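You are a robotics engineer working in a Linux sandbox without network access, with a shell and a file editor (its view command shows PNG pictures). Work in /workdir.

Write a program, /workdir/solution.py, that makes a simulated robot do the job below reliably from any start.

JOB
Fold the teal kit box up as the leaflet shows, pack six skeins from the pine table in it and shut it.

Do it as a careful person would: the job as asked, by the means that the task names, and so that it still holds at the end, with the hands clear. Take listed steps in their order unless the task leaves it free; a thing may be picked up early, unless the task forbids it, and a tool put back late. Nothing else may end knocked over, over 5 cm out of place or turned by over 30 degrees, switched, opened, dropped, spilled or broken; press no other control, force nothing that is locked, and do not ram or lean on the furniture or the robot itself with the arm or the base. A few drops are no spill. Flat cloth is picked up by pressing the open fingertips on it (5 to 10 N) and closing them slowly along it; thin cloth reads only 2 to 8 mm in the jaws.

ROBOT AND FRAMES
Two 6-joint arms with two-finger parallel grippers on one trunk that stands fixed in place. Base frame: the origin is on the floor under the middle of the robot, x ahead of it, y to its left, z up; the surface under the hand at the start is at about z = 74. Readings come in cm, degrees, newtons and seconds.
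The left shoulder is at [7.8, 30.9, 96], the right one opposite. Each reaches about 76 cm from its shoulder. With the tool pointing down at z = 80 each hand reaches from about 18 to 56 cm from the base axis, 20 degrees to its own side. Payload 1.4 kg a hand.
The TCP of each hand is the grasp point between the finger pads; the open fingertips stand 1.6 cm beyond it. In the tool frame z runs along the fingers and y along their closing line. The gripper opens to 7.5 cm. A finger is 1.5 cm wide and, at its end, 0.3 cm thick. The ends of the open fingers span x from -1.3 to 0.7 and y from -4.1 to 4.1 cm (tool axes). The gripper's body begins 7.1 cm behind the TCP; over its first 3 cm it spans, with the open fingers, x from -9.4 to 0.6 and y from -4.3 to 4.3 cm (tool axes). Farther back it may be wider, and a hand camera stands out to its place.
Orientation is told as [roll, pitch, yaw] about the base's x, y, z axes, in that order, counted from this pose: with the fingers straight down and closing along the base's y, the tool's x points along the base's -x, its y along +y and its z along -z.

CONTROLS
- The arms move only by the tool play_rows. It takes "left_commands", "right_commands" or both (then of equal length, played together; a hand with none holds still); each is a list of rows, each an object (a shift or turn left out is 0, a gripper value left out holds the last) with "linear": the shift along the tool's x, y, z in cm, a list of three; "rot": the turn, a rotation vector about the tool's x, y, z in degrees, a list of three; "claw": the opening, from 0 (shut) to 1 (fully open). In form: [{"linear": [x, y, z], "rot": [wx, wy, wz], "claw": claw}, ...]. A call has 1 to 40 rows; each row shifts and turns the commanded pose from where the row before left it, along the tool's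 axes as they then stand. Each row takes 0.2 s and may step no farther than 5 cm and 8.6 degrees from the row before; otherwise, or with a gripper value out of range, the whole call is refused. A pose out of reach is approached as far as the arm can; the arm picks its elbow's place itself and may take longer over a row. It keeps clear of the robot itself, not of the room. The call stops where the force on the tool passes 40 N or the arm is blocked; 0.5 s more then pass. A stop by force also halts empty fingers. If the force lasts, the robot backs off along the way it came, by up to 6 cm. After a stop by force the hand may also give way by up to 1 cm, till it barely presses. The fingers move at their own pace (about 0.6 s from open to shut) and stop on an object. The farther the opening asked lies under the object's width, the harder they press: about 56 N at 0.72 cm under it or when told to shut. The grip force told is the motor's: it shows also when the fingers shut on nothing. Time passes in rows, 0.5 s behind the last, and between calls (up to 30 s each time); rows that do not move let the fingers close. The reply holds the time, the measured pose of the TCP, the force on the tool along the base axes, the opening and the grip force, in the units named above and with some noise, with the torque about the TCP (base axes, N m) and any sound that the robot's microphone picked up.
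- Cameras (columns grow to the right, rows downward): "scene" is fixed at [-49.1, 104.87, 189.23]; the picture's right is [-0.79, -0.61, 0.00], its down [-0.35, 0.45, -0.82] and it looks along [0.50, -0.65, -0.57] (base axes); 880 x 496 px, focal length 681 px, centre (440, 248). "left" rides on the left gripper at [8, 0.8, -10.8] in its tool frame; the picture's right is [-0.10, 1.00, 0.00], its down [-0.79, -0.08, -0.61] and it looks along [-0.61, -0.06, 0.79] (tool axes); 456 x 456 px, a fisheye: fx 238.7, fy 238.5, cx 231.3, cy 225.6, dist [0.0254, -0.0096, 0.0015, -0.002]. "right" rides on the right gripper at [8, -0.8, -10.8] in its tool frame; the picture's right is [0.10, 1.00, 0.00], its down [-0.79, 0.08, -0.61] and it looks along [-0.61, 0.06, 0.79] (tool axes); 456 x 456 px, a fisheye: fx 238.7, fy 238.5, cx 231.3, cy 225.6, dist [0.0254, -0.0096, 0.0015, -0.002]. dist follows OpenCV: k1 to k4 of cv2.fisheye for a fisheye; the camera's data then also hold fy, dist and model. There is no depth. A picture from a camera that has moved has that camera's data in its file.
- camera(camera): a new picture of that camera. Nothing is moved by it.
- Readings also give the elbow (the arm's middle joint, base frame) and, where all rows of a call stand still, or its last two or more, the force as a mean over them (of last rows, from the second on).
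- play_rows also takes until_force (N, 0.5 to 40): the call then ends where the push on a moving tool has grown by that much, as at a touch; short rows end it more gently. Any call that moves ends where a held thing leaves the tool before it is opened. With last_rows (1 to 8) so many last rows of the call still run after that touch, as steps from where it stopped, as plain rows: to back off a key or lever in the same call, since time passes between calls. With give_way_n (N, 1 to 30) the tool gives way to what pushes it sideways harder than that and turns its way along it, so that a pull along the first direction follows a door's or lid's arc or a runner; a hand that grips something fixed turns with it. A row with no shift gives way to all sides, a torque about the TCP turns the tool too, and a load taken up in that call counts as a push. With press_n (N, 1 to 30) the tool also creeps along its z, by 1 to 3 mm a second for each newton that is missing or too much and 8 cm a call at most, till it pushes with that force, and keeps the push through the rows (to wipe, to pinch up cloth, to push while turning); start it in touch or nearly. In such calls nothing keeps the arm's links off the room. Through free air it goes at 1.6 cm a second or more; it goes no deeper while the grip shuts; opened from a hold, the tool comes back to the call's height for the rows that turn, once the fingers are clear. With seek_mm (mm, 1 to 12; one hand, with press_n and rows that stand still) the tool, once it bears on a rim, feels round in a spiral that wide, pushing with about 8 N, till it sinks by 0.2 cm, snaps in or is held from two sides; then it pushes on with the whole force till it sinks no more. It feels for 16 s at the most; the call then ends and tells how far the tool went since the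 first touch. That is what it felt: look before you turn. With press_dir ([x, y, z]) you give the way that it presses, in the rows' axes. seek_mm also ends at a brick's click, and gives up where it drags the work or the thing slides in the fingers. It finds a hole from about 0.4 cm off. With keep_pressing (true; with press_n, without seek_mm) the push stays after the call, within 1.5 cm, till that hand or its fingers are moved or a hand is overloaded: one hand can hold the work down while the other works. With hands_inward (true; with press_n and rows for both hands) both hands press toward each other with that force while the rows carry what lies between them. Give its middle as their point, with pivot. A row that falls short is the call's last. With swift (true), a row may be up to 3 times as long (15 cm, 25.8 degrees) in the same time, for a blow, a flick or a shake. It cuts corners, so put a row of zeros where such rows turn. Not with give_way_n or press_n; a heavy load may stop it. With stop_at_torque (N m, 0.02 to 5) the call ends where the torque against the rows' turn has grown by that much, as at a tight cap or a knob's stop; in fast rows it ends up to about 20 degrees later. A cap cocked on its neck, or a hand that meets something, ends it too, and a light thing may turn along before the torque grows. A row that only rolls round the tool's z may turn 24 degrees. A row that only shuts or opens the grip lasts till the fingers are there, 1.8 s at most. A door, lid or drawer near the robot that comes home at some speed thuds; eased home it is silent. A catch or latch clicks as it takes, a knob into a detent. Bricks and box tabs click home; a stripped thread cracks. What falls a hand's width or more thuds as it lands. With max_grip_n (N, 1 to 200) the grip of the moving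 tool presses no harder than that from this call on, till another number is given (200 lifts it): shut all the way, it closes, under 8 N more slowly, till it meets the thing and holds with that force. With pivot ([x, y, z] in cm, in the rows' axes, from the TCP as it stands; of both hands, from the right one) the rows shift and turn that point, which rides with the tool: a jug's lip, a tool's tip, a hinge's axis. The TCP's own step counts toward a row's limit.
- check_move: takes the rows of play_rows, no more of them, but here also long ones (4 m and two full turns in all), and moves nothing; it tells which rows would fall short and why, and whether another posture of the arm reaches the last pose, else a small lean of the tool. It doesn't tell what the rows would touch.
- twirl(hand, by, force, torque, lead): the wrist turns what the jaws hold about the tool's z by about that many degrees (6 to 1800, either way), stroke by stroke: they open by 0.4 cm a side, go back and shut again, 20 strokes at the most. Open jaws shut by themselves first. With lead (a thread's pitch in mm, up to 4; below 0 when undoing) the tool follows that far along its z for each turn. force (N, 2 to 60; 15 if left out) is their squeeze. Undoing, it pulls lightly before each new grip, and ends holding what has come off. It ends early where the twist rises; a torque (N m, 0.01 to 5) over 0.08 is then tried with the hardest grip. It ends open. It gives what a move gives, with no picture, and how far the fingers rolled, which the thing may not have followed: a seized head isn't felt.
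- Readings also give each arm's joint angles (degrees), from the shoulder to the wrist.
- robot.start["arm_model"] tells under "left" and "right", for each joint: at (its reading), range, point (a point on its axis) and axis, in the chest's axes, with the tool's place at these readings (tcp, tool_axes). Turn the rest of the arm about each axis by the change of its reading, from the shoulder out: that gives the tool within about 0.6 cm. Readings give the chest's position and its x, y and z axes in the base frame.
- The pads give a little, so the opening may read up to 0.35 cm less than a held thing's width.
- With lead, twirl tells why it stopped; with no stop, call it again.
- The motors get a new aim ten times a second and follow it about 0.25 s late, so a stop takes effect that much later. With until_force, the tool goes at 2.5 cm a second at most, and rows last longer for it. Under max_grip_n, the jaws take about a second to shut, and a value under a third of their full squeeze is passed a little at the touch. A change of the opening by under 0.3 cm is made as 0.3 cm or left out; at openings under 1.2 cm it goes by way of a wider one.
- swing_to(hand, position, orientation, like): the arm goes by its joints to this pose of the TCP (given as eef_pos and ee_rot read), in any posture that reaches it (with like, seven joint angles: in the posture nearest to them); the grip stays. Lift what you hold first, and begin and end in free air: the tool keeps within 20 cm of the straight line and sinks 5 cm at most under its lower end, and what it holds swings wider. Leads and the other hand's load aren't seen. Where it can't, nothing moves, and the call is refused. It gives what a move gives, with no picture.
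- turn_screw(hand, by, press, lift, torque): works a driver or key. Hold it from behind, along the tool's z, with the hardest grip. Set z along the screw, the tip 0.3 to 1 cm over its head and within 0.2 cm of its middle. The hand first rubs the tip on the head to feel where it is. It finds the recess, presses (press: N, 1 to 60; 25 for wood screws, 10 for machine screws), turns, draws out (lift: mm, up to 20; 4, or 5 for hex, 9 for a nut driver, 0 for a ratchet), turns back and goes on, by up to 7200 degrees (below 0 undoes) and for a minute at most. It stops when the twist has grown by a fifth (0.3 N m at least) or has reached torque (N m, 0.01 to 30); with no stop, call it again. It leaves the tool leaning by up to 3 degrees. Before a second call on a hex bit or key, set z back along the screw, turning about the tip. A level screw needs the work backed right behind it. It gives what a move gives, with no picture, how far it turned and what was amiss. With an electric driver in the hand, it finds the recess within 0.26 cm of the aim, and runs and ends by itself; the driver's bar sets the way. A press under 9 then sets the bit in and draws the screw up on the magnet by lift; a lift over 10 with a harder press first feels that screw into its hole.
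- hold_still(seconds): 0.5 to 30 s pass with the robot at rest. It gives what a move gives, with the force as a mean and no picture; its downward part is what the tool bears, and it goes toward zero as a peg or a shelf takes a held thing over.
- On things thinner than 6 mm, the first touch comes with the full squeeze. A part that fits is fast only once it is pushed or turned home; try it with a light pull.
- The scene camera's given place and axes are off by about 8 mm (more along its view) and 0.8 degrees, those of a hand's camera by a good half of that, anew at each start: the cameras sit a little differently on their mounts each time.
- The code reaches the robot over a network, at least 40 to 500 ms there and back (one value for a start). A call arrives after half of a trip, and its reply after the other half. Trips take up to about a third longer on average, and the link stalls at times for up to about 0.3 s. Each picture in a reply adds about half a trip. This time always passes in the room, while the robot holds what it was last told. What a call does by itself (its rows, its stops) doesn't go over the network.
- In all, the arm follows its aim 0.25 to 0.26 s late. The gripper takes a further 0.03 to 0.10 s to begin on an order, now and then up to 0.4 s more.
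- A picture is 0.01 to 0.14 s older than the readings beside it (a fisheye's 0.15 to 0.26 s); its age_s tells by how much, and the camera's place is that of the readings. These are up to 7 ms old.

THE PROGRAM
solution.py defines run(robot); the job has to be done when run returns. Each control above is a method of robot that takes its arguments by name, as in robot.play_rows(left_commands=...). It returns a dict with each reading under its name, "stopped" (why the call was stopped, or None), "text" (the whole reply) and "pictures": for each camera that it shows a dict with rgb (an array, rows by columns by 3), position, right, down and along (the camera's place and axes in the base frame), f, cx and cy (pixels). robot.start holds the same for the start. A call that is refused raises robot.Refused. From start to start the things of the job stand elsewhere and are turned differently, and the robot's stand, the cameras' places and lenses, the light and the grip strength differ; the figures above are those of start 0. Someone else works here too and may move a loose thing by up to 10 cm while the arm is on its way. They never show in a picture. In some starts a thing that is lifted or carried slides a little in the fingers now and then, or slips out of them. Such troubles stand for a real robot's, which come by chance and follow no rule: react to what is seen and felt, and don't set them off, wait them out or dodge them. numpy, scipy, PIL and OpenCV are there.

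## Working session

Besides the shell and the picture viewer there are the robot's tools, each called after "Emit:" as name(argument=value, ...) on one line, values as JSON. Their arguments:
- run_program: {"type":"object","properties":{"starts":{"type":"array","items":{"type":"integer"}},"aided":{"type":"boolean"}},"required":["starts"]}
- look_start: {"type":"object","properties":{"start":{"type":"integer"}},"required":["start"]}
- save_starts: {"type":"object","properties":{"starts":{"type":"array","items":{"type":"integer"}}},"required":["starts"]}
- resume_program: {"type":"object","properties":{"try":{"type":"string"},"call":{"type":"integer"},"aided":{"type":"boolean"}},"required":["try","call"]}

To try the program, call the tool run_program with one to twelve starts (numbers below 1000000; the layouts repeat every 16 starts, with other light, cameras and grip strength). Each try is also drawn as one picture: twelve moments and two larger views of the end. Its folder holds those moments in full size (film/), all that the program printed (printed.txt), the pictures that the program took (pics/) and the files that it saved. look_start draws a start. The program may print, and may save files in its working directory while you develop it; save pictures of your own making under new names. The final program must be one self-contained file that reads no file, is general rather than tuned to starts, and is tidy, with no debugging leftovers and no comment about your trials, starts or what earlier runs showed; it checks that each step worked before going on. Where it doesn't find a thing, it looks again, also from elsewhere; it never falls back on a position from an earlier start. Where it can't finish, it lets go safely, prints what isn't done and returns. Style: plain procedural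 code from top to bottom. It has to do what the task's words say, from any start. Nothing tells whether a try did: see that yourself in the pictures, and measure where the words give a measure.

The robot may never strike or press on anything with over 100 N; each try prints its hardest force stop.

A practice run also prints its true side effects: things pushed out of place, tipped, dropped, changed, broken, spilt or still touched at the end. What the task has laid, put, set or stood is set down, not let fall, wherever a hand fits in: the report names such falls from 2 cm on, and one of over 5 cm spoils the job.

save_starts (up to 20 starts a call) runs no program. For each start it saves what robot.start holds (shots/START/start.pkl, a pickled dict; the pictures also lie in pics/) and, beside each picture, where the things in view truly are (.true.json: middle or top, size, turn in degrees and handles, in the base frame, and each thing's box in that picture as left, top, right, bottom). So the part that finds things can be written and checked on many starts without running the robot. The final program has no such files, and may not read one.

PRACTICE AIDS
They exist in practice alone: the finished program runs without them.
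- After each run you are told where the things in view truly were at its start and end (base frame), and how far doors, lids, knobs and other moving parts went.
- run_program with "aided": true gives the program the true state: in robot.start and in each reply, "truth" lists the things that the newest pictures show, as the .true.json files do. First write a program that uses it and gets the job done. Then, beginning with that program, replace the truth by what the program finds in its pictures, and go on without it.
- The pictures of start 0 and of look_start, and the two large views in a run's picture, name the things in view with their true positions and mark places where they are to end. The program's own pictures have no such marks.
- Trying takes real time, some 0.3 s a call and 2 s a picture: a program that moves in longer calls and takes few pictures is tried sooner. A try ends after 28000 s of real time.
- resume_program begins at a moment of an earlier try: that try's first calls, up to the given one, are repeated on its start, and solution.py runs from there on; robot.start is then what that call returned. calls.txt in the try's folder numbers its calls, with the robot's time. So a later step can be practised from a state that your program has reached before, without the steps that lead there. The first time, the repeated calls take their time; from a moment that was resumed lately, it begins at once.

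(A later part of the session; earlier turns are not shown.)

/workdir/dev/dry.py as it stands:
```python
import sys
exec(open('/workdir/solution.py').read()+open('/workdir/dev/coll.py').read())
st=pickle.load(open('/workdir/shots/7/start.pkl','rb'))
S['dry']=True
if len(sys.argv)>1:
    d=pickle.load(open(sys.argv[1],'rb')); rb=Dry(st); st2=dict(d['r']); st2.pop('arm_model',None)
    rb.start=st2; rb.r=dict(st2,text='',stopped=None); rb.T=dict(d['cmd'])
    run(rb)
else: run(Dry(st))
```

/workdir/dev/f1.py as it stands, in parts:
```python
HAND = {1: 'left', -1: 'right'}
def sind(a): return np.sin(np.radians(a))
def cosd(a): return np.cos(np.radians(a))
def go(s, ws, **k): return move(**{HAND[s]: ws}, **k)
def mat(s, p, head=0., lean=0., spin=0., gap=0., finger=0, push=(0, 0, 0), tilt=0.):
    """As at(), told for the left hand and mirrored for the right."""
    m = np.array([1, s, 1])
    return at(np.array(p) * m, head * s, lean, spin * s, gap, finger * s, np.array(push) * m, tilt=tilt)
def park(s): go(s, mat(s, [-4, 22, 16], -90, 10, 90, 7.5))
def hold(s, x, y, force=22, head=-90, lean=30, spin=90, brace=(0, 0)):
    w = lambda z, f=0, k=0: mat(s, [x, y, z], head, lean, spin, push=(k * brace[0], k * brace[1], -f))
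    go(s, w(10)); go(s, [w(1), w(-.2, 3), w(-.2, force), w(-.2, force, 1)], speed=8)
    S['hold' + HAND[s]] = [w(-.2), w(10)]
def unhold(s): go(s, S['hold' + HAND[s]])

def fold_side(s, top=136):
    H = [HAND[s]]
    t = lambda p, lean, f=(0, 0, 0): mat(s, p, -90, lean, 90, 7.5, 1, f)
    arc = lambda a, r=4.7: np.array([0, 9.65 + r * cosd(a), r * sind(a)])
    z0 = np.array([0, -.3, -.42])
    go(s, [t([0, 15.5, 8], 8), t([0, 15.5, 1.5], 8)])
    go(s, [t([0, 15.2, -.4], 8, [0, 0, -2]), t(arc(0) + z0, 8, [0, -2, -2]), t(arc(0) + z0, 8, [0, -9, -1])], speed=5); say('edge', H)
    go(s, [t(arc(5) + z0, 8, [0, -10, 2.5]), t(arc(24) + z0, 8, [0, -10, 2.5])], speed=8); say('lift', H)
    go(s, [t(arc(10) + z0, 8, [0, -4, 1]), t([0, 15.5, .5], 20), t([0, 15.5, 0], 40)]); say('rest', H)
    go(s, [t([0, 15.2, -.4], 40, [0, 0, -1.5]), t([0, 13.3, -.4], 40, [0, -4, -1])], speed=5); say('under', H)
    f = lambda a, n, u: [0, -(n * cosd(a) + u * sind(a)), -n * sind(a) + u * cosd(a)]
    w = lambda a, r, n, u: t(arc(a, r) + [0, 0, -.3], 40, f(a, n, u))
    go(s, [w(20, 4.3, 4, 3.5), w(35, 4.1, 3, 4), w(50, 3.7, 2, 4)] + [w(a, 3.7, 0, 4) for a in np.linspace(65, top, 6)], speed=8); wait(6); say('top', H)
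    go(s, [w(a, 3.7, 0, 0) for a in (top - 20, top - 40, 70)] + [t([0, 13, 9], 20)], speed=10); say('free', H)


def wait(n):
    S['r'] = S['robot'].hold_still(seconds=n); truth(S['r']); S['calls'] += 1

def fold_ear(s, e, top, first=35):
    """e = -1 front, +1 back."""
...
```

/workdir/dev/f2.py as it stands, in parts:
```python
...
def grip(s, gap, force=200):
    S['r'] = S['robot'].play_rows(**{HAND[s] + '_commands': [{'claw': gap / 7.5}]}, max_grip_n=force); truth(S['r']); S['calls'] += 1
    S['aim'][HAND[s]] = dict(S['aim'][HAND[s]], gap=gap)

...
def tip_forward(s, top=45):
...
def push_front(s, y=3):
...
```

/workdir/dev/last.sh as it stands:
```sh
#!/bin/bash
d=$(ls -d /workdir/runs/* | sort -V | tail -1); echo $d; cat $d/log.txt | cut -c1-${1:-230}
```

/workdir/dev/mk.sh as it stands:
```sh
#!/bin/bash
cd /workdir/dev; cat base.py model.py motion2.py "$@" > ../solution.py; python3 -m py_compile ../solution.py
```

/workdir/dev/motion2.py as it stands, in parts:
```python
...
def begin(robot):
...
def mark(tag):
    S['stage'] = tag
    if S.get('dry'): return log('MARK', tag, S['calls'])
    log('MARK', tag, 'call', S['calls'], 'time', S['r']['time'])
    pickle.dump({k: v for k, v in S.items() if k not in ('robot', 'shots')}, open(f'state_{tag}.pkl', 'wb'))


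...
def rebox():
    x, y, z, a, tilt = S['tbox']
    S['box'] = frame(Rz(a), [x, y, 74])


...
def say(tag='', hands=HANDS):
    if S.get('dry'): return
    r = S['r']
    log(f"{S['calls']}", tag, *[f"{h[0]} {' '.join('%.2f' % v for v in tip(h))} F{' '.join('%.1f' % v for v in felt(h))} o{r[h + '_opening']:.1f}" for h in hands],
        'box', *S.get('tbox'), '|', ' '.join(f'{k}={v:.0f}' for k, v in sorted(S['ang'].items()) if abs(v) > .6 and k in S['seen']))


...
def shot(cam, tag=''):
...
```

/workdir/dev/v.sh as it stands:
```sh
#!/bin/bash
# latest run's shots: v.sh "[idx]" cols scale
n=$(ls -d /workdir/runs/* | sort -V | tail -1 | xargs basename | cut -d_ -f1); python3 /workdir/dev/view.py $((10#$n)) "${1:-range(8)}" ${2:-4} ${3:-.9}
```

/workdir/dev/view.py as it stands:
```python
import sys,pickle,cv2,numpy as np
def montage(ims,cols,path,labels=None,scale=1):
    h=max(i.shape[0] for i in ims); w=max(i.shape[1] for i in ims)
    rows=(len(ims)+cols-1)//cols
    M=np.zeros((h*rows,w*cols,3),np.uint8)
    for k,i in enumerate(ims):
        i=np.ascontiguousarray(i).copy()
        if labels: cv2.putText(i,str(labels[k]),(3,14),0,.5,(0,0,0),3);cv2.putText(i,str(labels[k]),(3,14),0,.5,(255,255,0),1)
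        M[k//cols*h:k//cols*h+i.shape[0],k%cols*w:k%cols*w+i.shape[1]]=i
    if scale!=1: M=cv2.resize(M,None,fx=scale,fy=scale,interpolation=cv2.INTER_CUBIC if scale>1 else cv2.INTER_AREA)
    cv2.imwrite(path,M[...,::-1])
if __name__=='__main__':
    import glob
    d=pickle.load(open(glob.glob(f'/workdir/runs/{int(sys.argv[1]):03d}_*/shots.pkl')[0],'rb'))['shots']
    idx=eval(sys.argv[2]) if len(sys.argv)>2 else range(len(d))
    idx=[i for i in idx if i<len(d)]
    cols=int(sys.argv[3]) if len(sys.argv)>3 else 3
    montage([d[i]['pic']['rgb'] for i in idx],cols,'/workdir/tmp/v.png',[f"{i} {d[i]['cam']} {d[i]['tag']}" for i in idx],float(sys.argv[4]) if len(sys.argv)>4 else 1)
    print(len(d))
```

View /workdir/tmp/leaf.png

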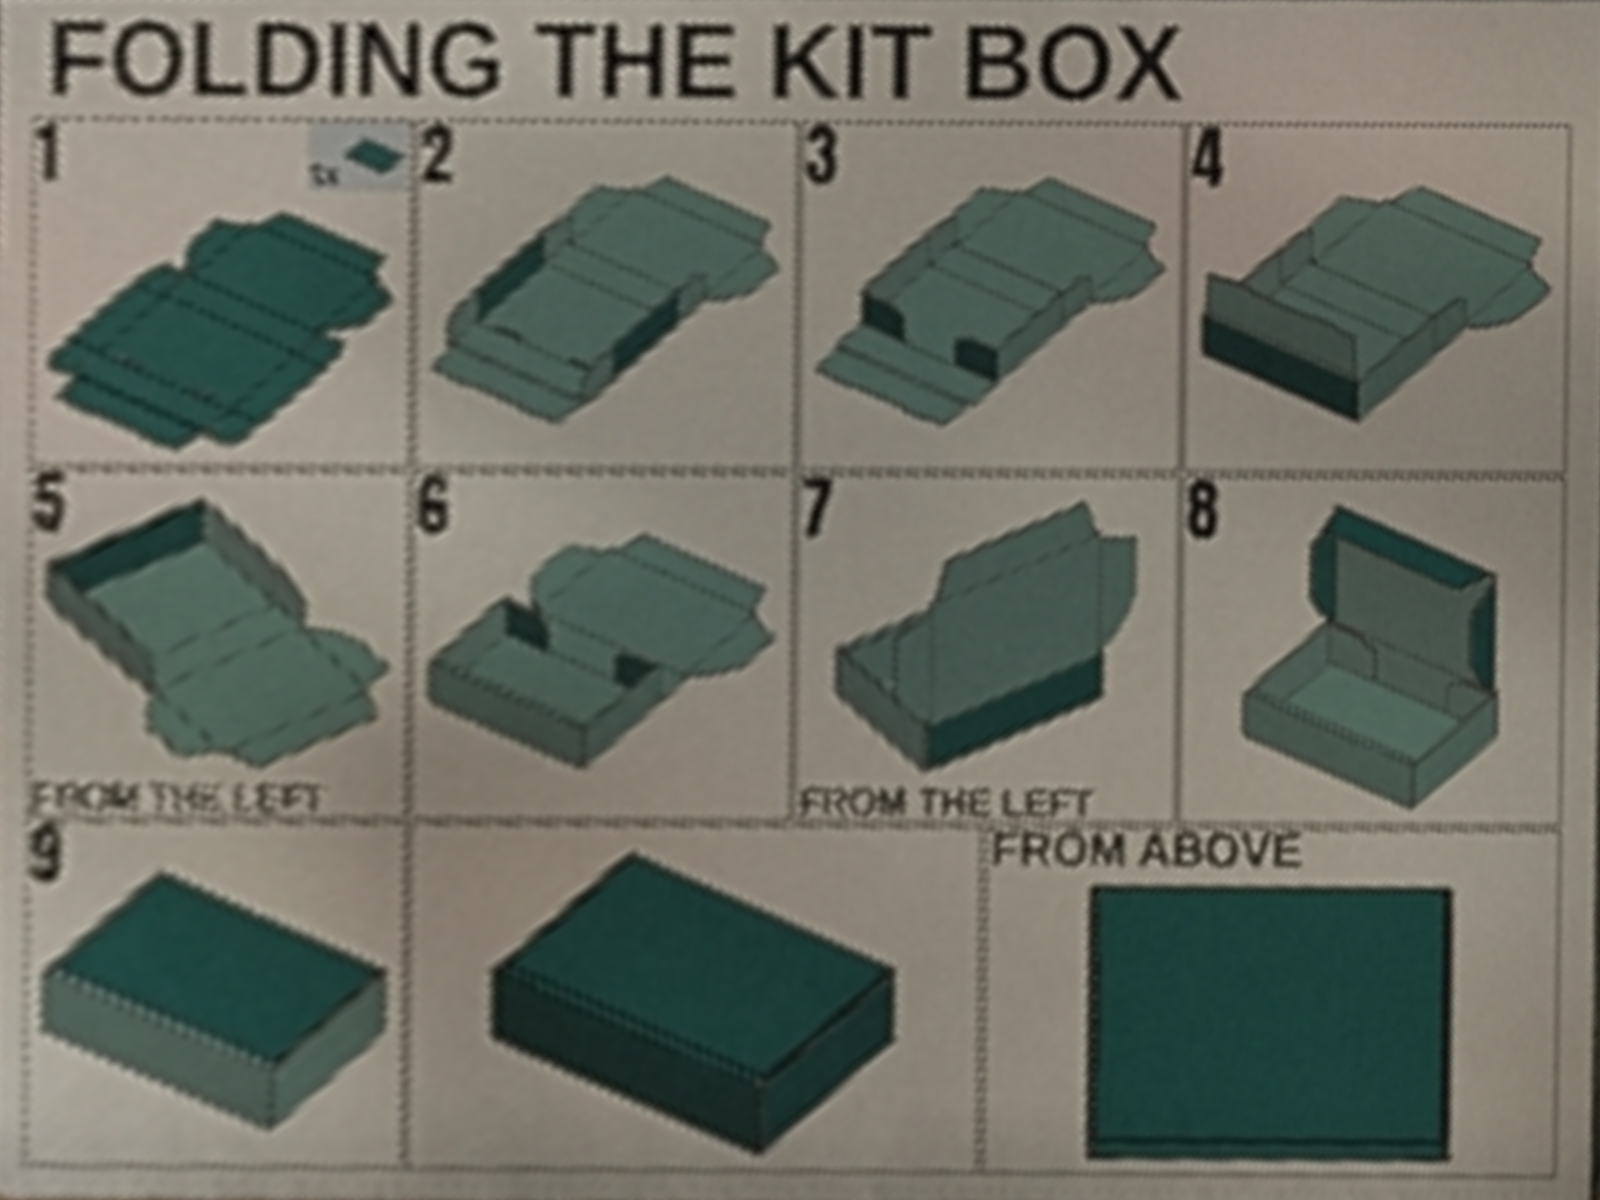

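```bash
cd /workdir; dev/last.sh; ls runs/025_start7 runs/025_start7/film; dev/v.sh "range(4)" 4 .9; cat runs/023_start7/log.txt | cut -c1-230
```

```text
/workdir/runs/025_start7
resumed /workdir/runs/023_start7/state_front.pkl
75 pinch r -8.59 -2.13 7.95 F-1.1 0.2 -2.1 o0.2 box 41.2 3.2 74.2 1.0 0 | bearL=-1 fearL=81 fearR=81 front=50 inner=16 rim=12 sideL=78 sideR=78
76  r -9.47 -2.19 6.05 F-1.4 0.7 -5.4 o0.2 box 41.1 3.2 74.2 1.0 0 | bearL=-1 fearL=81 fearR=81 front=24 inner=52 rim=14 sideL=78 sideR=78
77  r -8.84 -2.23 3.36 F-1.8 1.0 -5.5 o0.2 box 41.0 3.2 75.0 1.0 7 | bearL=-1 fearL=81 fearR=81 front=7 inner=105 rim=8 sideL=78 sideR=78
80  r -8.17 -2.16 6.53 F0.3 0.4 1.0 o0.2 box 40.5 3.5 74.2 1.0 1 | bearL=-1 fearL=81 fearR=81 front=31 inner=78 rim=4 sideL=78 sideR=78
82 free r -9.06 -2.08 10.94 F-0.0 0.1 0.1 o4.0 box 40.6 3.5 74.2 1.0 0 | bearL=-1 fearL=81 fearR=81 front=25 inner=61 rim=1 sideL=78 sideR=78
MARK creased call 83 time 176.9
88 (55, 115, 1) r -7.66 -2.71 7.61 F0.4 -0.1 -1.0 o4.5 box 40.6 3.5 74.1 1.0 0 | bearL=-1 fearL=81 fearR=81 front=23 inner=61 rim=2 sideL=78
89 (70, 138, 2) r -5.17 -3.05 7.01 F-0.2 -0.1 0.4 o4.5 box 40.6 3.5 74.1 1.0 0 | bearL=-1 fearL=81 fearR=81 front=23 inner=61 rim=2 sideL=78
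90 (82, 160, 3) r -3.69 -3.28 5.65 F0.0 0.2 -0.8 o4.5 box 40.6 3.5 74.1 1.0 0 | bearL=-1 fearR=81 front=23 inner=61 rim=2 sideL=78 sideR=78
91 (86, 180, 3.5) r -3.78 -3.28 4.12 F-0.2 -0.1 -1.1 o4.5 box 40.6 3.5 74.1 1.0 0 | bearL=-1 fearR=81 front=23 inner=61 rim=2 sideL=78 sideR=78
MARK half call 93 time 188.4
94 down r -3.78 -3.35 2.63 F0.1 -0.1 -1.5 o4.2 box 40.6 3.5 74.1 1.0 0 | bearL=-1 fearR=81 front=23 inner=61 rim=2 sideL=78 sideR=78
95 down r -4.73 -3.65 1.17 F0.5 0.1 -1.2 o3.5 box 40.6 3.5 74.1 1.0 0 | bearL=-1 fearR=81 front=23 inner=61 rim=2 sideL=78 sideR=78
97 down r -4.67 -3.21 0.72 F0.3 -0.2 -0.5 o3.1 box 40.6 3.5 74.1 1.0 0 | bearL=-1 fearR=82 front=23 inner=61 rim=2 sideL=78 sideR=78
100 shut r -6.37 -3.01 1.10 F0.0 0.1 0.5 o0.2 box 40.6 3.5 74.1 1.0 0 | bearL=-1 fearR=90 front=23 inner=61 rim=2 sideL=78 sideR=77
103 open r -5.09 -3.07 1.11 F-0.1 -0.0 0.8 o3.1 box 40.6 3.5 74.1 1.0 0 | bearL=-1 fearR=82 front=23 inner=61 rim=2 sideL=78 sideR=77
104 free r -4.98 -2.96 11.81 F-0.3 -0.2 1.4 o3.1 box 40.6 3.5 74.1 1.0 0 | bearL=-1 fearL=81 fearR=82 front=23 inner=61 rim=2 sideL=78
MARK rolled call 105 time 201.5
runs/025_start7:
calls.txt
film
film.png
log.txt
pics
printed.txt
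shots.pkl
solution.py
state_creased.pkl
state_half.pkl
state_rolled.pkl

runs/025_start7/film:
00_155s.png
01_155s.png
02_164s.png
03_164s.png
04_173s.png
05_173s.png
06_183s.png
07_183s.png
08_192s.png
09_192s.png
10_202s.png
11_202s.png
7
resumed /workdir/runs/018_start7/state_ears.pkl
49 pinch l 0.90 9.92 1.78 F-0.1 -0.0 -0.2 o0.2 box 38.8 3.2 74.1 1.0 0 | bearL=-1 fearL=82 fearR=82 sideL=90 sideR=79
50 15.0 l -0.04 9.98 3.54 F0.2 -0.1 -6.6 o0.2 box 38.1 3.3 75.7 2.0 13 | back=-1 bearL=-1 bearR=-1 fearL=81 fearR=82 front=13 sideL=90 sideR=79
51 30.0 l -1.23 9.99 5.38 F0.7 -0.0 -8.3 o0.2 box 37.4 3.3 77.4 2.0 28 | back=-1 bearL=-1 bearR=-1 fearL=82 fearR=81 front=28 sideL=89 sideR=79
52 45.0 l -2.89 9.90 6.90 F1.4 -0.1 -7.1 o0.2 box 36.4 3.2 78.9 2.0 43 | back=-1 bearL=-1 bearR=-1 fearL=86 fearR=81 front=43 sideL=90 sideR=79
53 top l -2.89 9.89 6.88 F1.4 -0.1 -7.1 o0.2 box 36.4 3.2 78.9 2.0 43 | back=-1 bearL=-1 bearR=-1 fearL=86 fearR=81 front=43 sideL=90 sideR=79
56 back l 0.97 9.99 1.86 F-0.1 -0.2 0.0 o0.2 box 38.7 3.1 74.2 1.0 0 | bearL=-1 fearL=82 fearR=81 front=20 rim=1 sideL=89 sideR=79
58 free l 1.16 10.11 9.78 F-0.4 -0.4 -0.5 o4.0 box 38.7 3.1 74.2 1.0 0 | bearL=-1 fearL=82 fearR=81 front=20 rim=1 sideL=79 sideR=79
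MARK tipped call 59 time 137.0
63 30 r -16.05 -3.10 2.49 F4.5 0.0 -1.3 o3.1 box 38.7 3.1 74.1 1.0 0 | bearL=-1 fearL=82 fearR=81 front=19 inner=2 rim=1 sideL=79
64 45 r -13.25 -2.73 4.74 F3.3 0.1 -1.4 o3.1 box 38.7 3.1 74.1 1.0 0 | bearL=-1 fearL=82 fearR=81 front=41 inner=5 rim=6 sideL=79
65 60 r -10.85 -2.68 6.23 F1.5 -0.3 1.3 o3.1 box 38.7 3.1 74.1 1.0 0 | bearL=-1 fearL=82 fearR=81 front=55 inner=6 rim=7 sideL=79
66 75 r -8.81 -2.77 7.14 F1.4 -0.4 0.9 o3.1 box 38.7 3.1 74.1 1.0 0 | bearL=-1 fearL=84 fearR=84 front=70 inner=5 rim=7 sideL=78
67 90 r -6.24 -2.88 7.59 F1.9 -0.1 0.8 o3.1 box 38.7 3.1 74.1 1.0 0 | bearL=-1 fearL=90 fearR=90 front=90 inner=5 rim=6 sideL=78
70 free r -12.16 -2.94 12.87 F-0.2 -0.4 1.5 o3.1 box 38.7 3.1 74.1 1.0 0 | bearL=-1 fearL=82 fearR=82 front=50 inner=1 rim=1 sideL=78
MARK front call 70 time 156.2
72 push r -6.00 -2.21 8.51 F0.3 -0.3 0.1 o4.5 box 38.7 3.1 74.1 1.0 0 | bearL=-1 fearL=82 fearR=82 front=47 inner=1 rim=1 sideL=78
73 20 r -1.94 -2.48 8.83 F0.0 -0.0 0.5 o4.5 box 38.7 3.1 74.1 1.0 0 | bearL=-1 fearL=82 fearR=82 front=47 inner=1 rim=1 sideL=78
74 45 r -1.56 -2.84 7.12 F-0.2 0.1 -0.5 o4.5 box 38.7 3.1 74.1 1.0 0 | bearL=-1 fearR=82 front=47 inner=1 rim=1 sideL=78 sideR=78
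75 70 r -2.42 -3.08 5.11 F0.1 0.0 -2.0 o4.5 box 38.7 3.1 74.1 1.0 0 | bearL=-1 fearR=82 front=47 inner=1 rim=1 sideL=78 sideR=78
76 90 r -4.05 -4.02 3.00 F-0.4 0.1 0.2 o4.5 box 38.7 3.1 74.1 1.0 0 | bearL=-1 fearR=82 front=47 inner=1 rim=1 sideL=78 sideR=78
MARK half call 78 time 163.3
79 down r -4.13 -3.92 2.16 F-0.0 0.2 -0.2 o4.5 box 38.7 3.1 74.1 1.0 0 | bearL=-1 fearL=82 fearR=82 front=47 inner=1 rim=1 sideL=78 sideR=78
80 down r -4.62 -3.85 1.36 F0.4 0.3 -1.8 o3.7 box 38.7 3.1 74.1 1.0 0 | bearL=-1 fearL=82 fearR=82 front=40 inner=1 rim=1 sideL=78 sideR=78
82 down r -4.55 -3.46 0.83 F0.1 -0.0 0.2 o3.1 box 38.7 3.1 74.1 1.0 0 | bearL=-1 fearL=82 fearR=83 front=39 inner=1 rim=1 sideL=78 sideR=78
84 shut r -6.76 -3.25 0.97 F-0.2 -0.0 2.1 o0.2 box 38.7 3.1 74.1 1.0 0 | bearL=-1 fearL=82 fearR=90 front=39 inner=1 rim=1 sideL=78 sideR=77
87 open r -4.79 -3.14 1.07 F-0.9 0.0 1.8 o3.1 box 38.7 3.1 74.1 1.0 0 | bearL=-1 fearR=82 front=35 inner=1 rim=1 sideL=78 sideR=77
88 free r -5.17 -2.93 11.84 F-0.2 0.0 0.1 o3.1 box 38.7 3.1 74.1 1.0 0 | bearL=-1 fearL=82 fearR=82 front=39 inner=1 rim=1 sideL=78
MARK rolled call 89 time 175.8
```

View /workdir/tmp/v.png

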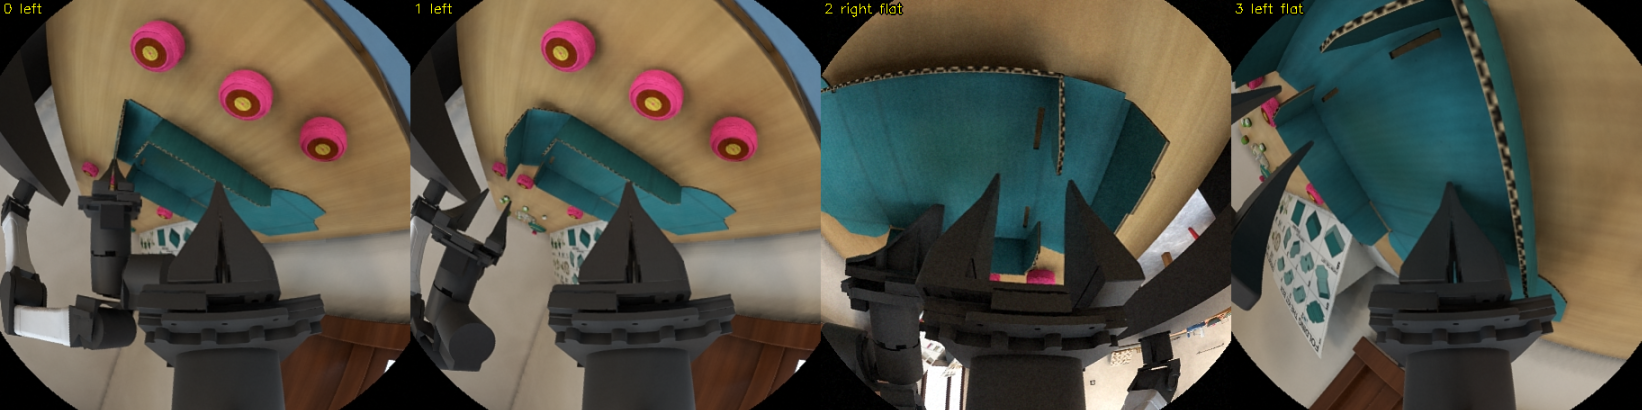

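```bash
cd /workdir/dev; cat > f3.py <<'EOF'

def roll_front(s, y=3):
    H = [HAND[s]]
    t = lambda x, z, f=(0, 0), gap=4.5, lean=0: mat(s, [x, y, z], 0, lean, -90, gap, 1, [f[0], 0, f[1]], -10)
    def w(front, way, u, gap, r=3.3):
        return t(-6.9 - 5.4 * cosd(front) - r * cosd(way) - .3 * sind(way), .13 + 5.4 * sind(front) + r * sind(way) - .1 * cosd(way), (u * sind(way), u * cosd(way)), gap)
    go(s, [t(-13.3, 11, gap=0), t(-13.3, 5.6, gap=0)])
    for a in ((25, 86, 0, 0), (40, 112, 1.5, 0), (55, 135, 2, 1.5), (70, 158, 2.5, 3), (84, 180, 3.5, 4.2), (87, 200, 4, 4.2)):
        go(s, w(*a), speed=6); say(a, H)
    shot(H[0], 'flat'); shot(HAND[-s], 'flat'); mark('half')
    go(s, t(-3.9, 3.0, (-1, -4), 3.6), speed=6); say('down', H)
    go(s, t(-4.1, 2.0, (-1, -3), 3.2), speed=6); say('down', H); shot(H[0], 'down')
    go(s, t(-4.3, 1.3, (0, -2), 2.9), speed=6); say('down', H)
    go(s, [t(-5.0, 1.3, (0, 0), 2.1), t(-6.3, 1.3, (0, 0), .7)], speed=3); grip(s, 0); wait(2); say('shut', H); shot(H[0], 'shut'); mark('shut')
    go(s, t(-5.0, 1.3, (0, 0), 3.1), speed=3); wait(1); say('open', H)
    go(s, t(-5.0, 12, (0, 0), 3.1)); say('free', H); shot(H[0], 'free')
EOF
cat > e8.py <<'EOF'

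def run(robot):
    begin(robot)
    go(-1, mat(-1, [-11, 3, 12], 0, 0, -90, 0, 1, tilt=-10))
    hold(1, 3.5, 3.5, 15, -90, 35, 75)
    roll_front(-1, 3); mark('rolled')
EOF
./mk.sh f1.py f2.py f3.py e8.py; python3 dry.py ../runs/025_start7/state_creased.pkl
```

```text
resumed /workdir/runs/025_start7/state_creased.pkl
MARK half 95
MARK shut 103
MARK rolled 107
```

Emit:
resume_program(try="025_start7", call=83, aided=true)

```text
start 7: the program ran to its end; ended at 204 s after 24 calls; force stops 0; side effects: kit box is still touched; picture: runs/026_start7/film.png
truly, at the start (base frame, cm): teal kit box middle [38.8, 3.0, 74.1], turned -88.0 degrees; skein middle [23.3, -20.6, 75.3], turned -82.0 degrees; teal kit box inside top [39.0, 3.0, 74.3], turned -88.0 degrees; skein middle [47.6, 26.2, 75.3], turned -132.0 degrees; skein middle [30.4, 23.2, 75.3], turned -168.0 degrees; skein middle [47.4, -24.0, 75.3], turned 50.0 degrees; skein middle [39.3, 24.1, 75.3], turned -139.0 degrees; skein middle [30.8, -19.7, 75.3], turned -31.0 degrees; teal kit box right front ear middle [29.7, -9.3, 74.1], turned to -0.0 degrees (shut 90.0, open 0.0); teal kit box right side middle [39.2, -9.0, 74.1], turned to 0.0 degrees (shut 90.0, open 0.0); teal kit box left side middle [38.5, 15.0, 74.1], turned to 0.0 degrees (shut 90.0, open 0.0); teal kit box left front ear middle [29.0, 14.7, 74.1], turned to -0.0 degrees (shut 90.0, open 0.0); teal kit box front wall middle [29.5, 2.7, 74.1], turned to -0.0 degrees (shut 90.0, open 0.0); teal kit box wall top middle [26.8, 2.7, 74.1], turned to -0.0 degrees (shut 90.0, open 0.0); teal kit box inner wall middle [24.2, 2.6, 74.1], turned to -0.0 degrees (shut 90.0, open 0.0); teal kit box right back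 ear middle [48.4, -8.7, 74.1], turned to 0.0 degrees (shut 90.0, open 0.0)
truly, at the end (base frame, cm): teal kit box middle [40.6, 3.5, 74.1], turned -89.0 degrees; skein middle [23.3, -20.6, 75.3], turned -82.0 degrees; teal kit box inside top [40.8, 3.5, 74.3], turned -89.0 degrees; skein middle [47.6, 26.2, 75.3], turned -132.0 degrees; skein middle [30.4, 23.2, 75.3], turned -168.0 degrees; skein middle [47.4, -24.0, 75.3], turned 50.0 degrees; skein middle [39.3, 24.1, 75.3], turned -138.0 degrees; skein middle [30.8, -19.7, 75.3], turned -31.0 degrees; teal kit box left side middle [40.5, 13.6, 76.5], turned to 79.2 degrees (shut 90.0, open 0.0); teal kit box back wall middle [49.9, 3.6, 74.2], turned to 0.0 degrees (shut 90.0, open 0.0); teal kit box left back ear middle [49.7, 13.8, 76.4], turned to -1.3 degrees (shut 90.0, open 0.0); teal kit box inner wall middle [31.4, 3.3, 80.5], turned to 61.3 degrees (shut 90.0, open 0.0); teal kit box left front ear middle [33.5, 10.6, 77.0], turned to 81.6 degrees (shut 90.0, open 0.0); teal kit box wall top middle [30.6, 3.3, 78.1], turned to 1.3 degrees (shut 90.0, open 0.0); teal kit box right front ear middle [33.8, -3.9, 77.0], turned to 81.8 degrees (shut 90.0, open 0.0); teal kit box front wall middle [32.3, 3.3, 76.0], turned to 51.7 degrees (shut 90.0, open 0.0)
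truly, parts that move: teal kit box right front ear turns from 90 (shut) to 0 (open) degrees: -0 at the start, -0 to 116.4 on the way, 81.8 at the end; teal kit box right side turns from 90 (shut) to 0 (open) degrees: 0 at the start, 0 to 80.2 on the way, 80.1 at the end; teal kit box left side turns from 90 (shut) to 0 (open) degrees: 0 at the start, 0 to 86.2 on the way, 79.2 at the end; teal kit box left front ear turns from 90 (shut) to 0 (open) degrees: -0 at the start, -0 to 116.3 on the way, 81.6 at the end; teal kit box front wall turns from 90 (shut) to 0 (open) degrees: -0 at the start, -0 to 91.8 on the way, 51.7 at the end; teal kit box wall top turns from 90 (shut) to 0 (open) degrees: -0 at the start, -0 to 13.8 on the way, 1.3 at the end; teal kit box inner wall turns from 90 (shut) to 0 (open) degrees: -0 at the start, -0 to 106.6 on the way, 61.3 at the end; teal kit box right back ear turns from 90 (shut) to 0 (open) degrees: 0 at the start, 0 to 0 on the way, 0 at the end
```

```bash
cd /workdir; dev/last.sh; dev/v.sh "range(5)" 5 .75
```

```text
/workdir/runs/026_start7
resumed /workdir/runs/025_start7/state_creased.pkl
88 (25, 86, 0, 0) r -12.43 -2.94 5.61 F0.3 0.2 -1.2 o0.0 box 40.6 3.5 74.1 1.0 0 | bearL=-1 fearL=81 fearR=81 front=25 inner=62 rim=2 sideL=78
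89 (40, 112, 1.5, 0) r -9.89 -3.06 6.58 F1.2 0.3 -0.8 o0.0 box 40.6 3.5 74.1 1.0 0 | bearL=-1 fearL=81 fearR=81 front=41 inner=70 rim=2 sideL=78
90 (55, 135, 2, 1.5) r -7.95 -3.08 6.75 F1.6 0.2 -1.7 o1.5 box 40.6 3.5 74.1 1.0 0 | bearL=-1 fearL=81 fearR=81 front=54 inner=78 rim=4 sideL=78
91 (70, 158, 2.5, 3) r -6.48 -3.15 6.25 F1.5 -0.2 -1.9 o3.0 box 40.6 3.5 74.1 1.0 0 | bearL=-1 fearL=82 fearR=82 front=63 inner=88 rim=6 sideL=77
92 (84, 180, 3.5, 4.2) r -5.35 -3.12 5.72 F2.1 0.2 -6.0 o4.2 box 40.6 3.5 74.1 1.0 0 | bearL=-1 fearL=92 fearR=92 front=74 inner=92 rim=7 sideL=77
93 (87, 200, 4, 4.2) r -4.77 -3.08 5.34 F0.6 0.3 -8.0 o4.2 box 40.6 3.5 74.1 1.0 0 | bearL=-1 fearL=102 fearR=103 front=82 inner=92 rim=7 sideL=79
MARK half call 95 time 190.0
96 down r -3.92 -3.03 4.67 F0.9 1.1 -11.8 o3.6 box 40.6 3.5 74.1 1.0 0 | bearL=-1 fearL=116 fearR=116 front=92 inner=93 rim=7 sideL=85
97 down r -3.98 -2.97 4.58 F2.0 1.8 -15.0 o3.2 box 40.6 3.5 74.1 1.0 0 | bearL=-1 fearL=116 fearR=116 front=92 inner=94 rim=8 sideL=86
99 down r -3.93 -3.09 4.55 F3.5 2.6 -16.5 o3.0 box 40.6 3.5 74.1 1.0 0 | bearL=-1 fearL=116 fearR=116 front=92 inner=94 rim=8 sideL=86
102 shut r -5.96 -2.85 5.35 F3.6 3.2 -18.7 o0.0 box 40.6 3.5 74.1 1.0 0 | bearL=-1 fearL=100 fearR=100 front=91 inner=85 rim=6 sideL=83
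MARK shut call 103 time 199.0
105 open r -4.15 -2.78 5.43 F4.0 3.1 -17.1 o3.1 box 40.6 3.5 74.1 1.0 0 | bearL=-1 fearR=88 front=82 inner=89 rim=7 sideL=80 sideR=80
106 free r -4.67 -2.74 12.12 F0.6 0.5 -2.4 o3.1 box 40.6 3.5 74.1 1.0 0 | bearL=-1 fearL=82 fearR=82 front=52 inner=61 rim=1 sideL=79
MARK rolled call 107 time 203.5
5
```

View /workdir/tmp/v.png

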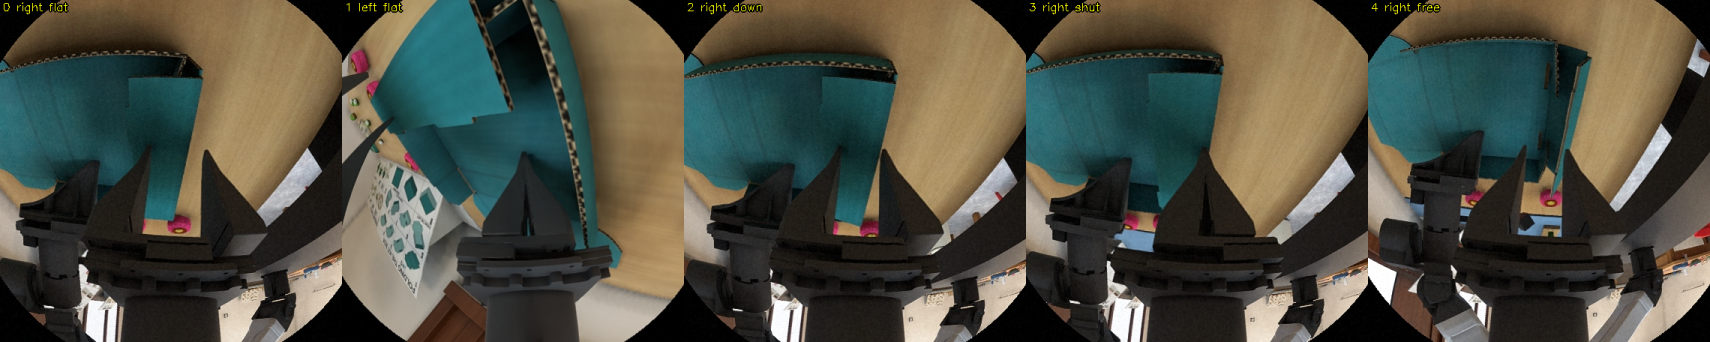

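```bash
cd /workdir/dev
cat > f3.py <<'EOF'

def roll_front(s, y=3):
    H = [HAND[s]]
    t = lambda x, z, f=(0, 0), gap=4.5, lean=0, finger=1: mat(s, [x, y, z], 0, lean, -90, gap, finger, [f[0], 0, f[1]], -10)
    go(s, [t(-13.3, 11, gap=0), t(-13.3, 5.6, gap=0)])
    go(s, [t(-12.3, 5.7, gap=0), t(-9.6, 6.8, (1.5, -.5), 0, 8), t(-7.7, 6.8, (1.5, -1.5), 2, 20), t(-6.5, 6.5, (1.5, -1.5), 3.6, 30)], speed=6); say('', H)
    go(s, t(-7.25, 4.6, (2, -1.5), 3.6, 30, -1), speed=6); say('up', H)
    go(s, t(-7.25, 4.4, (1.5, -4), 3.6, 15, -1), speed=6); say('flat', H)
    go(s, t(-7.25, 4.0, (0, -6), 3.6, 0, -1), speed=6); say('flat', H)
    shot(H[0], 'flat'); shot(HAND[-s], 'flat'); mark('half')
    go(s, t(-7.25, 3.0, (0, -5), 3.3, 0, -1), speed=6); say('down', H)
    go(s, t(-7.25, 2.0, (0, -3), 3.0, 0, -1), speed=6); say('down', H); shot(H[0], 'down')
    go(s, t(-7.25, 1.3, (0, -2), 2.5, 0, -1), speed=6); say('down', H)
    go(s, [t(-7.1, 1.3, (0, 0), .7, 0, -1)], speed=3); grip(s, 0); wait(2); say('shut', H); shot(H[0], 'shut'); mark('shut')
    go(s, t(-5.0, 1.3, (0, 0), 3.1), speed=3); wait(1); say('open', H)
    go(s, t(-5.0, 12, (0, 0), 3.1)); say('free', H); shot(H[0], 'free')
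EOF
./mk.sh f1.py f2.py f3.py e8.py; python3 dry.py ../runs/025_start7/state_creased.pkl
```

```text
resumed /workdir/runs/025_start7/state_creased.pkl
MARK half 93
MARK shut 101
MARK rolled 105
```

Emit:
resume_program(try="025_start7", call=83, aided=true)

```text
start 7: the program ran to its end; ended at 204 s after 22 calls; force stops 0; side effects: kit box is still touched; picture: runs/027_start7/film.png
truly, at the start (base frame, cm): teal kit box middle [38.8, 3.0, 74.1], turned -88.0 degrees; skein middle [23.3, -20.6, 75.3], turned -82.0 degrees; teal kit box inside top [39.0, 3.0, 74.3], turned -88.0 degrees; skein middle [47.6, 26.2, 75.3], turned -132.0 degrees; skein middle [30.4, 23.2, 75.3], turned -168.0 degrees; skein middle [47.4, -24.0, 75.3], turned 50.0 degrees; skein middle [39.3, 24.1, 75.3], turned -139.0 degrees; skein middle [30.8, -19.7, 75.3], turned -31.0 degrees; teal kit box right front ear middle [29.7, -9.3, 74.1], turned to -0.0 degrees (shut 90.0, open 0.0); teal kit box right side middle [39.2, -9.0, 74.1], turned to 0.0 degrees (shut 90.0, open 0.0); teal kit box left side middle [38.5, 15.0, 74.1], turned to 0.0 degrees (shut 90.0, open 0.0); teal kit box left front ear middle [29.0, 14.7, 74.1], turned to -0.0 degrees (shut 90.0, open 0.0); teal kit box front wall middle [29.5, 2.7, 74.1], turned to -0.0 degrees (shut 90.0, open 0.0); teal kit box wall top middle [26.8, 2.7, 74.1], turned to -0.0 degrees (shut 90.0, open 0.0); teal kit box inner wall middle [24.2, 2.6, 74.1], turned to -0.0 degrees (shut 90.0, open 0.0); teal kit box right back ear middle [48.4, -8.7, 74.1], turned to 0.0 degrees (shut 90.0, open 0.0)
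truly, at the end (base frame, cm): teal kit box middle [40.7, 3.5, 74.1], turned -89.0 degrees; skein middle [23.3, -20.6, 75.3], turned -82.0 degrees; teal kit box inside top [40.9, 3.5, 74.3], turned -89.0 degrees; skein middle [47.6, 26.2, 75.3], turned -132.0 degrees; skein middle [30.4, 23.2, 75.3], turned -168.0 degrees; skein middle [47.4, -24.0, 75.3], turned 50.0 degrees; skein middle [39.3, 24.1, 75.3], turned -138.0 degrees; skein middle [30.8, -19.7, 75.3], turned -31.0 degrees; teal kit box left side middle [40.5, 13.6, 76.5], turned to 79.2 degrees (shut 90.0, open 0.0); teal kit box back wall middle [50.0, 3.7, 74.2], turned to 0.1 degrees (shut 90.0, open 0.0); teal kit box left back ear middle [49.7, 13.8, 76.4], turned to -1.3 degrees (shut 90.0, open 0.0); teal kit box inner wall middle [31.5, 3.3, 80.5], turned to 61.3 degrees (shut 90.0, open 0.0); teal kit box left front ear middle [33.6, 10.6, 77.0], turned to 81.6 degrees (shut 90.0, open 0.0); teal kit box wall top middle [30.7, 3.3, 78.2], turned to 1.3 degrees (shut 90.0, open 0.0); teal kit box right front ear middle [33.9, -3.9, 77.0], turned to 81.8 degrees (shut 90.0, open 0.0); teal kit box front wall middle [32.3, 3.3, 76.0], turned to 52.5 degrees (shut 90.0, open 0.0)
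truly, parts that move: teal kit box right front ear turns from 90 (shut) to 0 (open) degrees: -0 at the start, -0 to 100.4 on the way, 81.8 at the end; teal kit box right side turns from 90 (shut) to 0 (open) degrees: 0 at the start, 0 to 80.4 on the way, 79.8 at the end; teal kit box left side turns from 90 (shut) to 0 (open) degrees: 0 at the start, 0 to 80.8 on the way, 79.2 at the end; teal kit box left front ear turns from 90 (shut) to 0 (open) degrees: -0 at the start, -0 to 100.3 on the way, 81.6 at the end; teal kit box front wall turns from 90 (shut) to 0 (open) degrees: -0 at the start, -0 to 92.2 on the way, 52.5 at the end; teal kit box wall top turns from 90 (shut) to 0 (open) degrees: -0 at the start, -0 to 7.1 on the way, 1.3 at the end; teal kit box inner wall turns from 90 (shut) to 0 (open) degrees: -0 at the start, -0 to 92.3 on the way, 61.3 at the end; teal kit box right back ear turns from 90 (shut) to 0 (open) degrees: 0 at the start, 0 to 0 on the way, 0 at the end
```

```bash
cd /workdir; dev/last.sh; dev/v.sh "range(5)" 5 .75
```

```text
/workdir/runs/027_start7
resumed /workdir/runs/025_start7/state_creased.pkl
88  r -6.74 -3.14 6.49 F2.3 0.3 -1.5 o3.6 box 40.6 3.5 74.1 1.0 0 | bearL=-1 fearL=82 fearR=82 front=63 inner=87 rim=5 sideL=77
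89 up r -7.44 -3.20 4.58 F3.2 0.5 -3.3 o3.7 box 40.6 3.5 74.1 1.0 0 | bearL=-1 fearL=88 fearR=88 front=84 inner=81 rim=4 sideL=76
90 flat r -6.93 -3.12 4.67 F1.6 0.7 -6.7 o3.6 box 40.6 3.5 74.1 1.0 0 | bearL=-1 fearR=99 front=92 inner=80 rim=5 sideL=77 sideR=78
91 flat r -7.05 -3.13 5.17 F0.1 1.2 -10.9 o3.6 box 40.6 3.5 74.1 1.0 0 | bearL=-1 fearR=99 front=92 inner=83 rim=6 sideL=78 sideR=78
MARK half call 93 time 190.4
94 down r -6.85 -3.10 4.91 F0.7 1.9 -14.2 o3.4 box 40.6 3.5 74.1 1.0 0 | bearL=-1 fearR=99 front=92 inner=87 rim=6 sideL=79 sideR=79
95 down r -6.85 -3.00 4.81 F1.5 2.7 -17.3 o3.1 box 40.6 3.5 74.1 1.0 0 | bearL=-1 fearR=99 front=92 inner=89 rim=6 sideL=80 sideR=80
97 down r -6.77 -3.06 4.76 F2.0 3.2 -19.2 o2.7 box 40.6 3.5 74.1 1.0 0 | bearL=-1 fearR=98 front=92 inner=92 rim=6 sideL=80 sideR=80
100 shut r -6.61 -2.86 5.31 F3.0 3.3 -18.6 o0.0 box 40.7 3.5 74.1 1.0 0 | bearL=-1 fearL=100 fearR=100 front=92 inner=84 rim=6 sideL=80
MARK shut call 101 time 199.5
103 open r -4.14 -2.87 5.40 F4.0 3.1 -16.8 o3.1 box 40.7 3.5 74.1 1.0 0 | bearL=-1 fearR=88 front=81 inner=90 rim=7 sideL=80 sideR=80
104 free r -4.70 -3.07 12.01 F-0.3 0.2 0.4 o3.1 box 40.7 3.5 74.1 1.0 0 | bearL=-1 fearL=82 fearR=82 front=52 inner=61 rim=1 sideL=79
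MARK rolled call 105 time 203.7
5
```

```bash
cd /workdir/dev; python3 - <<'EOF'
s=open('f1.py').read()
s=s.replace("""[w(a, 3.7, 0, 4) for a in np.linspace(65, top, 6)], speed=8); wait(6); say('top', H)""","""[w(a, 3.7, 0, 4) for a in np.linspace(65, 132, 6)], speed=8); say('135', H)
    go(s, [w(140, 3.7, 0, 8), w(top, 3.7, 0, 12)], speed=5); say('top', H); wait(6); say('top', H)""").replace("def fold_side(s, top=136)","def fold_side(s, top=148)")
open('f1.py','w').write(s)
EOF
cat > e7.py <<'EOF'

def run(robot):
    begin(robot)
    hold(1, 0, 4); fold_side(-1); unhold(1); park(1)
    hold(-1, 0, 3); fold_side(1); unhold(-1); rebox(); mark('sides')
    hold(-1, 4, 3, 12); fold_ear(1, -1, 140); shot('left'); shot('right'); unhold(-1); park(-1)
    hold(1, 4, 3, 12); fold_ear(-1, -1, 140); shot('right'); unhold(1); park(-1); rebox(); mark('ears')
    tip_forward(1); rebox(); mark('tipped')
    hold(1, 3.5, 3.5, 15, -90, 35, 75)
    push_front(-1); mark('front')
EOF
./mk.sh f1.py f2.py f3.py e7.py; python3 dry.py
```

```text
Traceback (most recent call last):
  File "/workdir/dev/dry.py", line 9, in <module>
    else: run(Dry(st))
          ~~~^^^^^^^^^
  File "<string>", line 513, in run
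  File "<string>", line 228, in rebox
KeyError: 'tbox'
```

Emit:
run_program(starts=[7], aided=true)

```text
start 7: the program ran to its end; ended at 163 s after 71 calls; force stops 0; side effects: kit box is still touched; picture: runs/028_start7/film.png
truly, at the start (base frame, cm): teal kit box middle [38.8, 3.0, 74.1], turned -88.0 degrees; skein middle [23.3, -20.6, 75.3], turned -82.0 degrees; teal kit box inside top [39.0, 3.0, 74.3], turned -88.0 degrees; skein middle [47.6, 26.2, 75.3], turned -132.0 degrees; skein middle [30.4, 23.2, 75.3], turned -168.0 degrees; skein middle [47.4, -24.0, 75.3], turned 50.0 degrees; skein middle [39.3, 24.1, 75.3], turned -139.0 degrees; skein middle [30.8, -19.7, 75.3], turned -31.0 degrees; teal kit box right front ear middle [29.7, -9.3, 74.1], turned to -0.0 degrees (shut 90.0, open 0.0); teal kit box right side middle [39.2, -9.0, 74.1], turned to 0.0 degrees (shut 90.0, open 0.0); teal kit box left side middle [38.5, 15.0, 74.1], turned to 0.0 degrees (shut 90.0, open 0.0); teal kit box left front ear middle [29.0, 14.7, 74.1], turned to -0.0 degrees (shut 90.0, open 0.0); teal kit box front wall middle [29.5, 2.7, 74.1], turned to -0.0 degrees (shut 90.0, open 0.0); teal kit box wall top middle [26.8, 2.7, 74.1], turned to -0.0 degrees (shut 90.0, open 0.0); teal kit box inner wall middle [24.2, 2.6, 74.1], turned to -0.0 degrees (shut 90.0, open 0.0); teal kit box right back ear middle [48.4, -8.7, 74.1], turned to 0.0 degrees (shut 90.0, open 0.0)
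truly, at the end (base frame, cm): teal kit box middle [40.7, 3.9, 74.1], turned -84.0 degrees; skein middle [23.3, -20.6, 75.3], turned -82.0 degrees; teal kit box inside top [40.9, 3.9, 74.3], turned -84.0 degrees; skein middle [47.6, 26.2, 75.3], turned -132.0 degrees; skein middle [30.4, 23.2, 75.3], turned -168.0 degrees; skein middle [47.4, -24.0, 75.3], turned 50.0 degrees; skein middle [39.3, 24.2, 75.3], turned -137.0 degrees; skein middle [30.8, -19.7, 75.3], turned -31.0 degrees; teal kit box left side middle [39.6, 14.2, 76.4], turned to 71.3 degrees (shut 90.0, open 0.0); teal kit box left back ear middle [48.6, 15.7, 76.2], turned to -10.3 degrees (shut 90.0, open 0.0); teal kit box back wall middle [50.0, 4.9, 74.2], turned to 0.0 degrees (shut 90.0, open 0.0); teal kit box inner wall middle [26.3, 2.2, 75.5], turned to -0.2 degrees (shut 90.0, open 0.0); teal kit box wall top middle [28.9, 2.5, 75.1], turned to -0.5 degrees (shut 90.0, open 0.0); teal kit box left front ear middle [32.9, 10.7, 77.3], turned to 81.8 degrees (shut 90.0, open 0.0); teal kit box front wall middle [31.6, 2.8, 74.6], turned to 10.6 degrees (shut 90.0, open 0.0); teal kit box right front ear middle [32.7, -8.6, 75.8], turned to 15.3 degrees (shut 90.0, open 0.0)
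truly, parts that move: teal kit box right front ear turns from 90 (shut) to 0 (open) degrees: -0 at the start, -26.7 to 19.1 on the way, 15.3 at the end; teal kit box right side turns from 90 (shut) to 0 (open) degrees: 0 at the start, 0 to 145.8 on the way, 22.2 at the end; teal kit box left side turns from 90 (shut) to 0 (open) degrees: 0 at the start, 0 to 145.4 on the way, 71.3 at the end; teal kit box left front ear turns from 90 (shut) to 0 (open) degrees: -0 at the start, -25.7 to 140.2 on the way, 81.8 at the end; teal kit box front wall turns from 90 (shut) to 0 (open) degrees: -0 at the start, -0 to 42.6 on the way, 10.6 at the end; teal kit box wall top turns from 90 (shut) to 0 (open) degrees: -0 at the start, -0.7 to 1.7 on the way, -0.5 at the end; teal kit box inner wall turns from 90 (shut) to 0 (open) degrees: -0 at the start, -0.3 to 1.4 on the way, -0.2 at the end; teal kit box right back ear turns from 90 (shut) to 0 (open) degrees: 0 at the start, -26.7 to 0 on the way, -5.3 at the end
```

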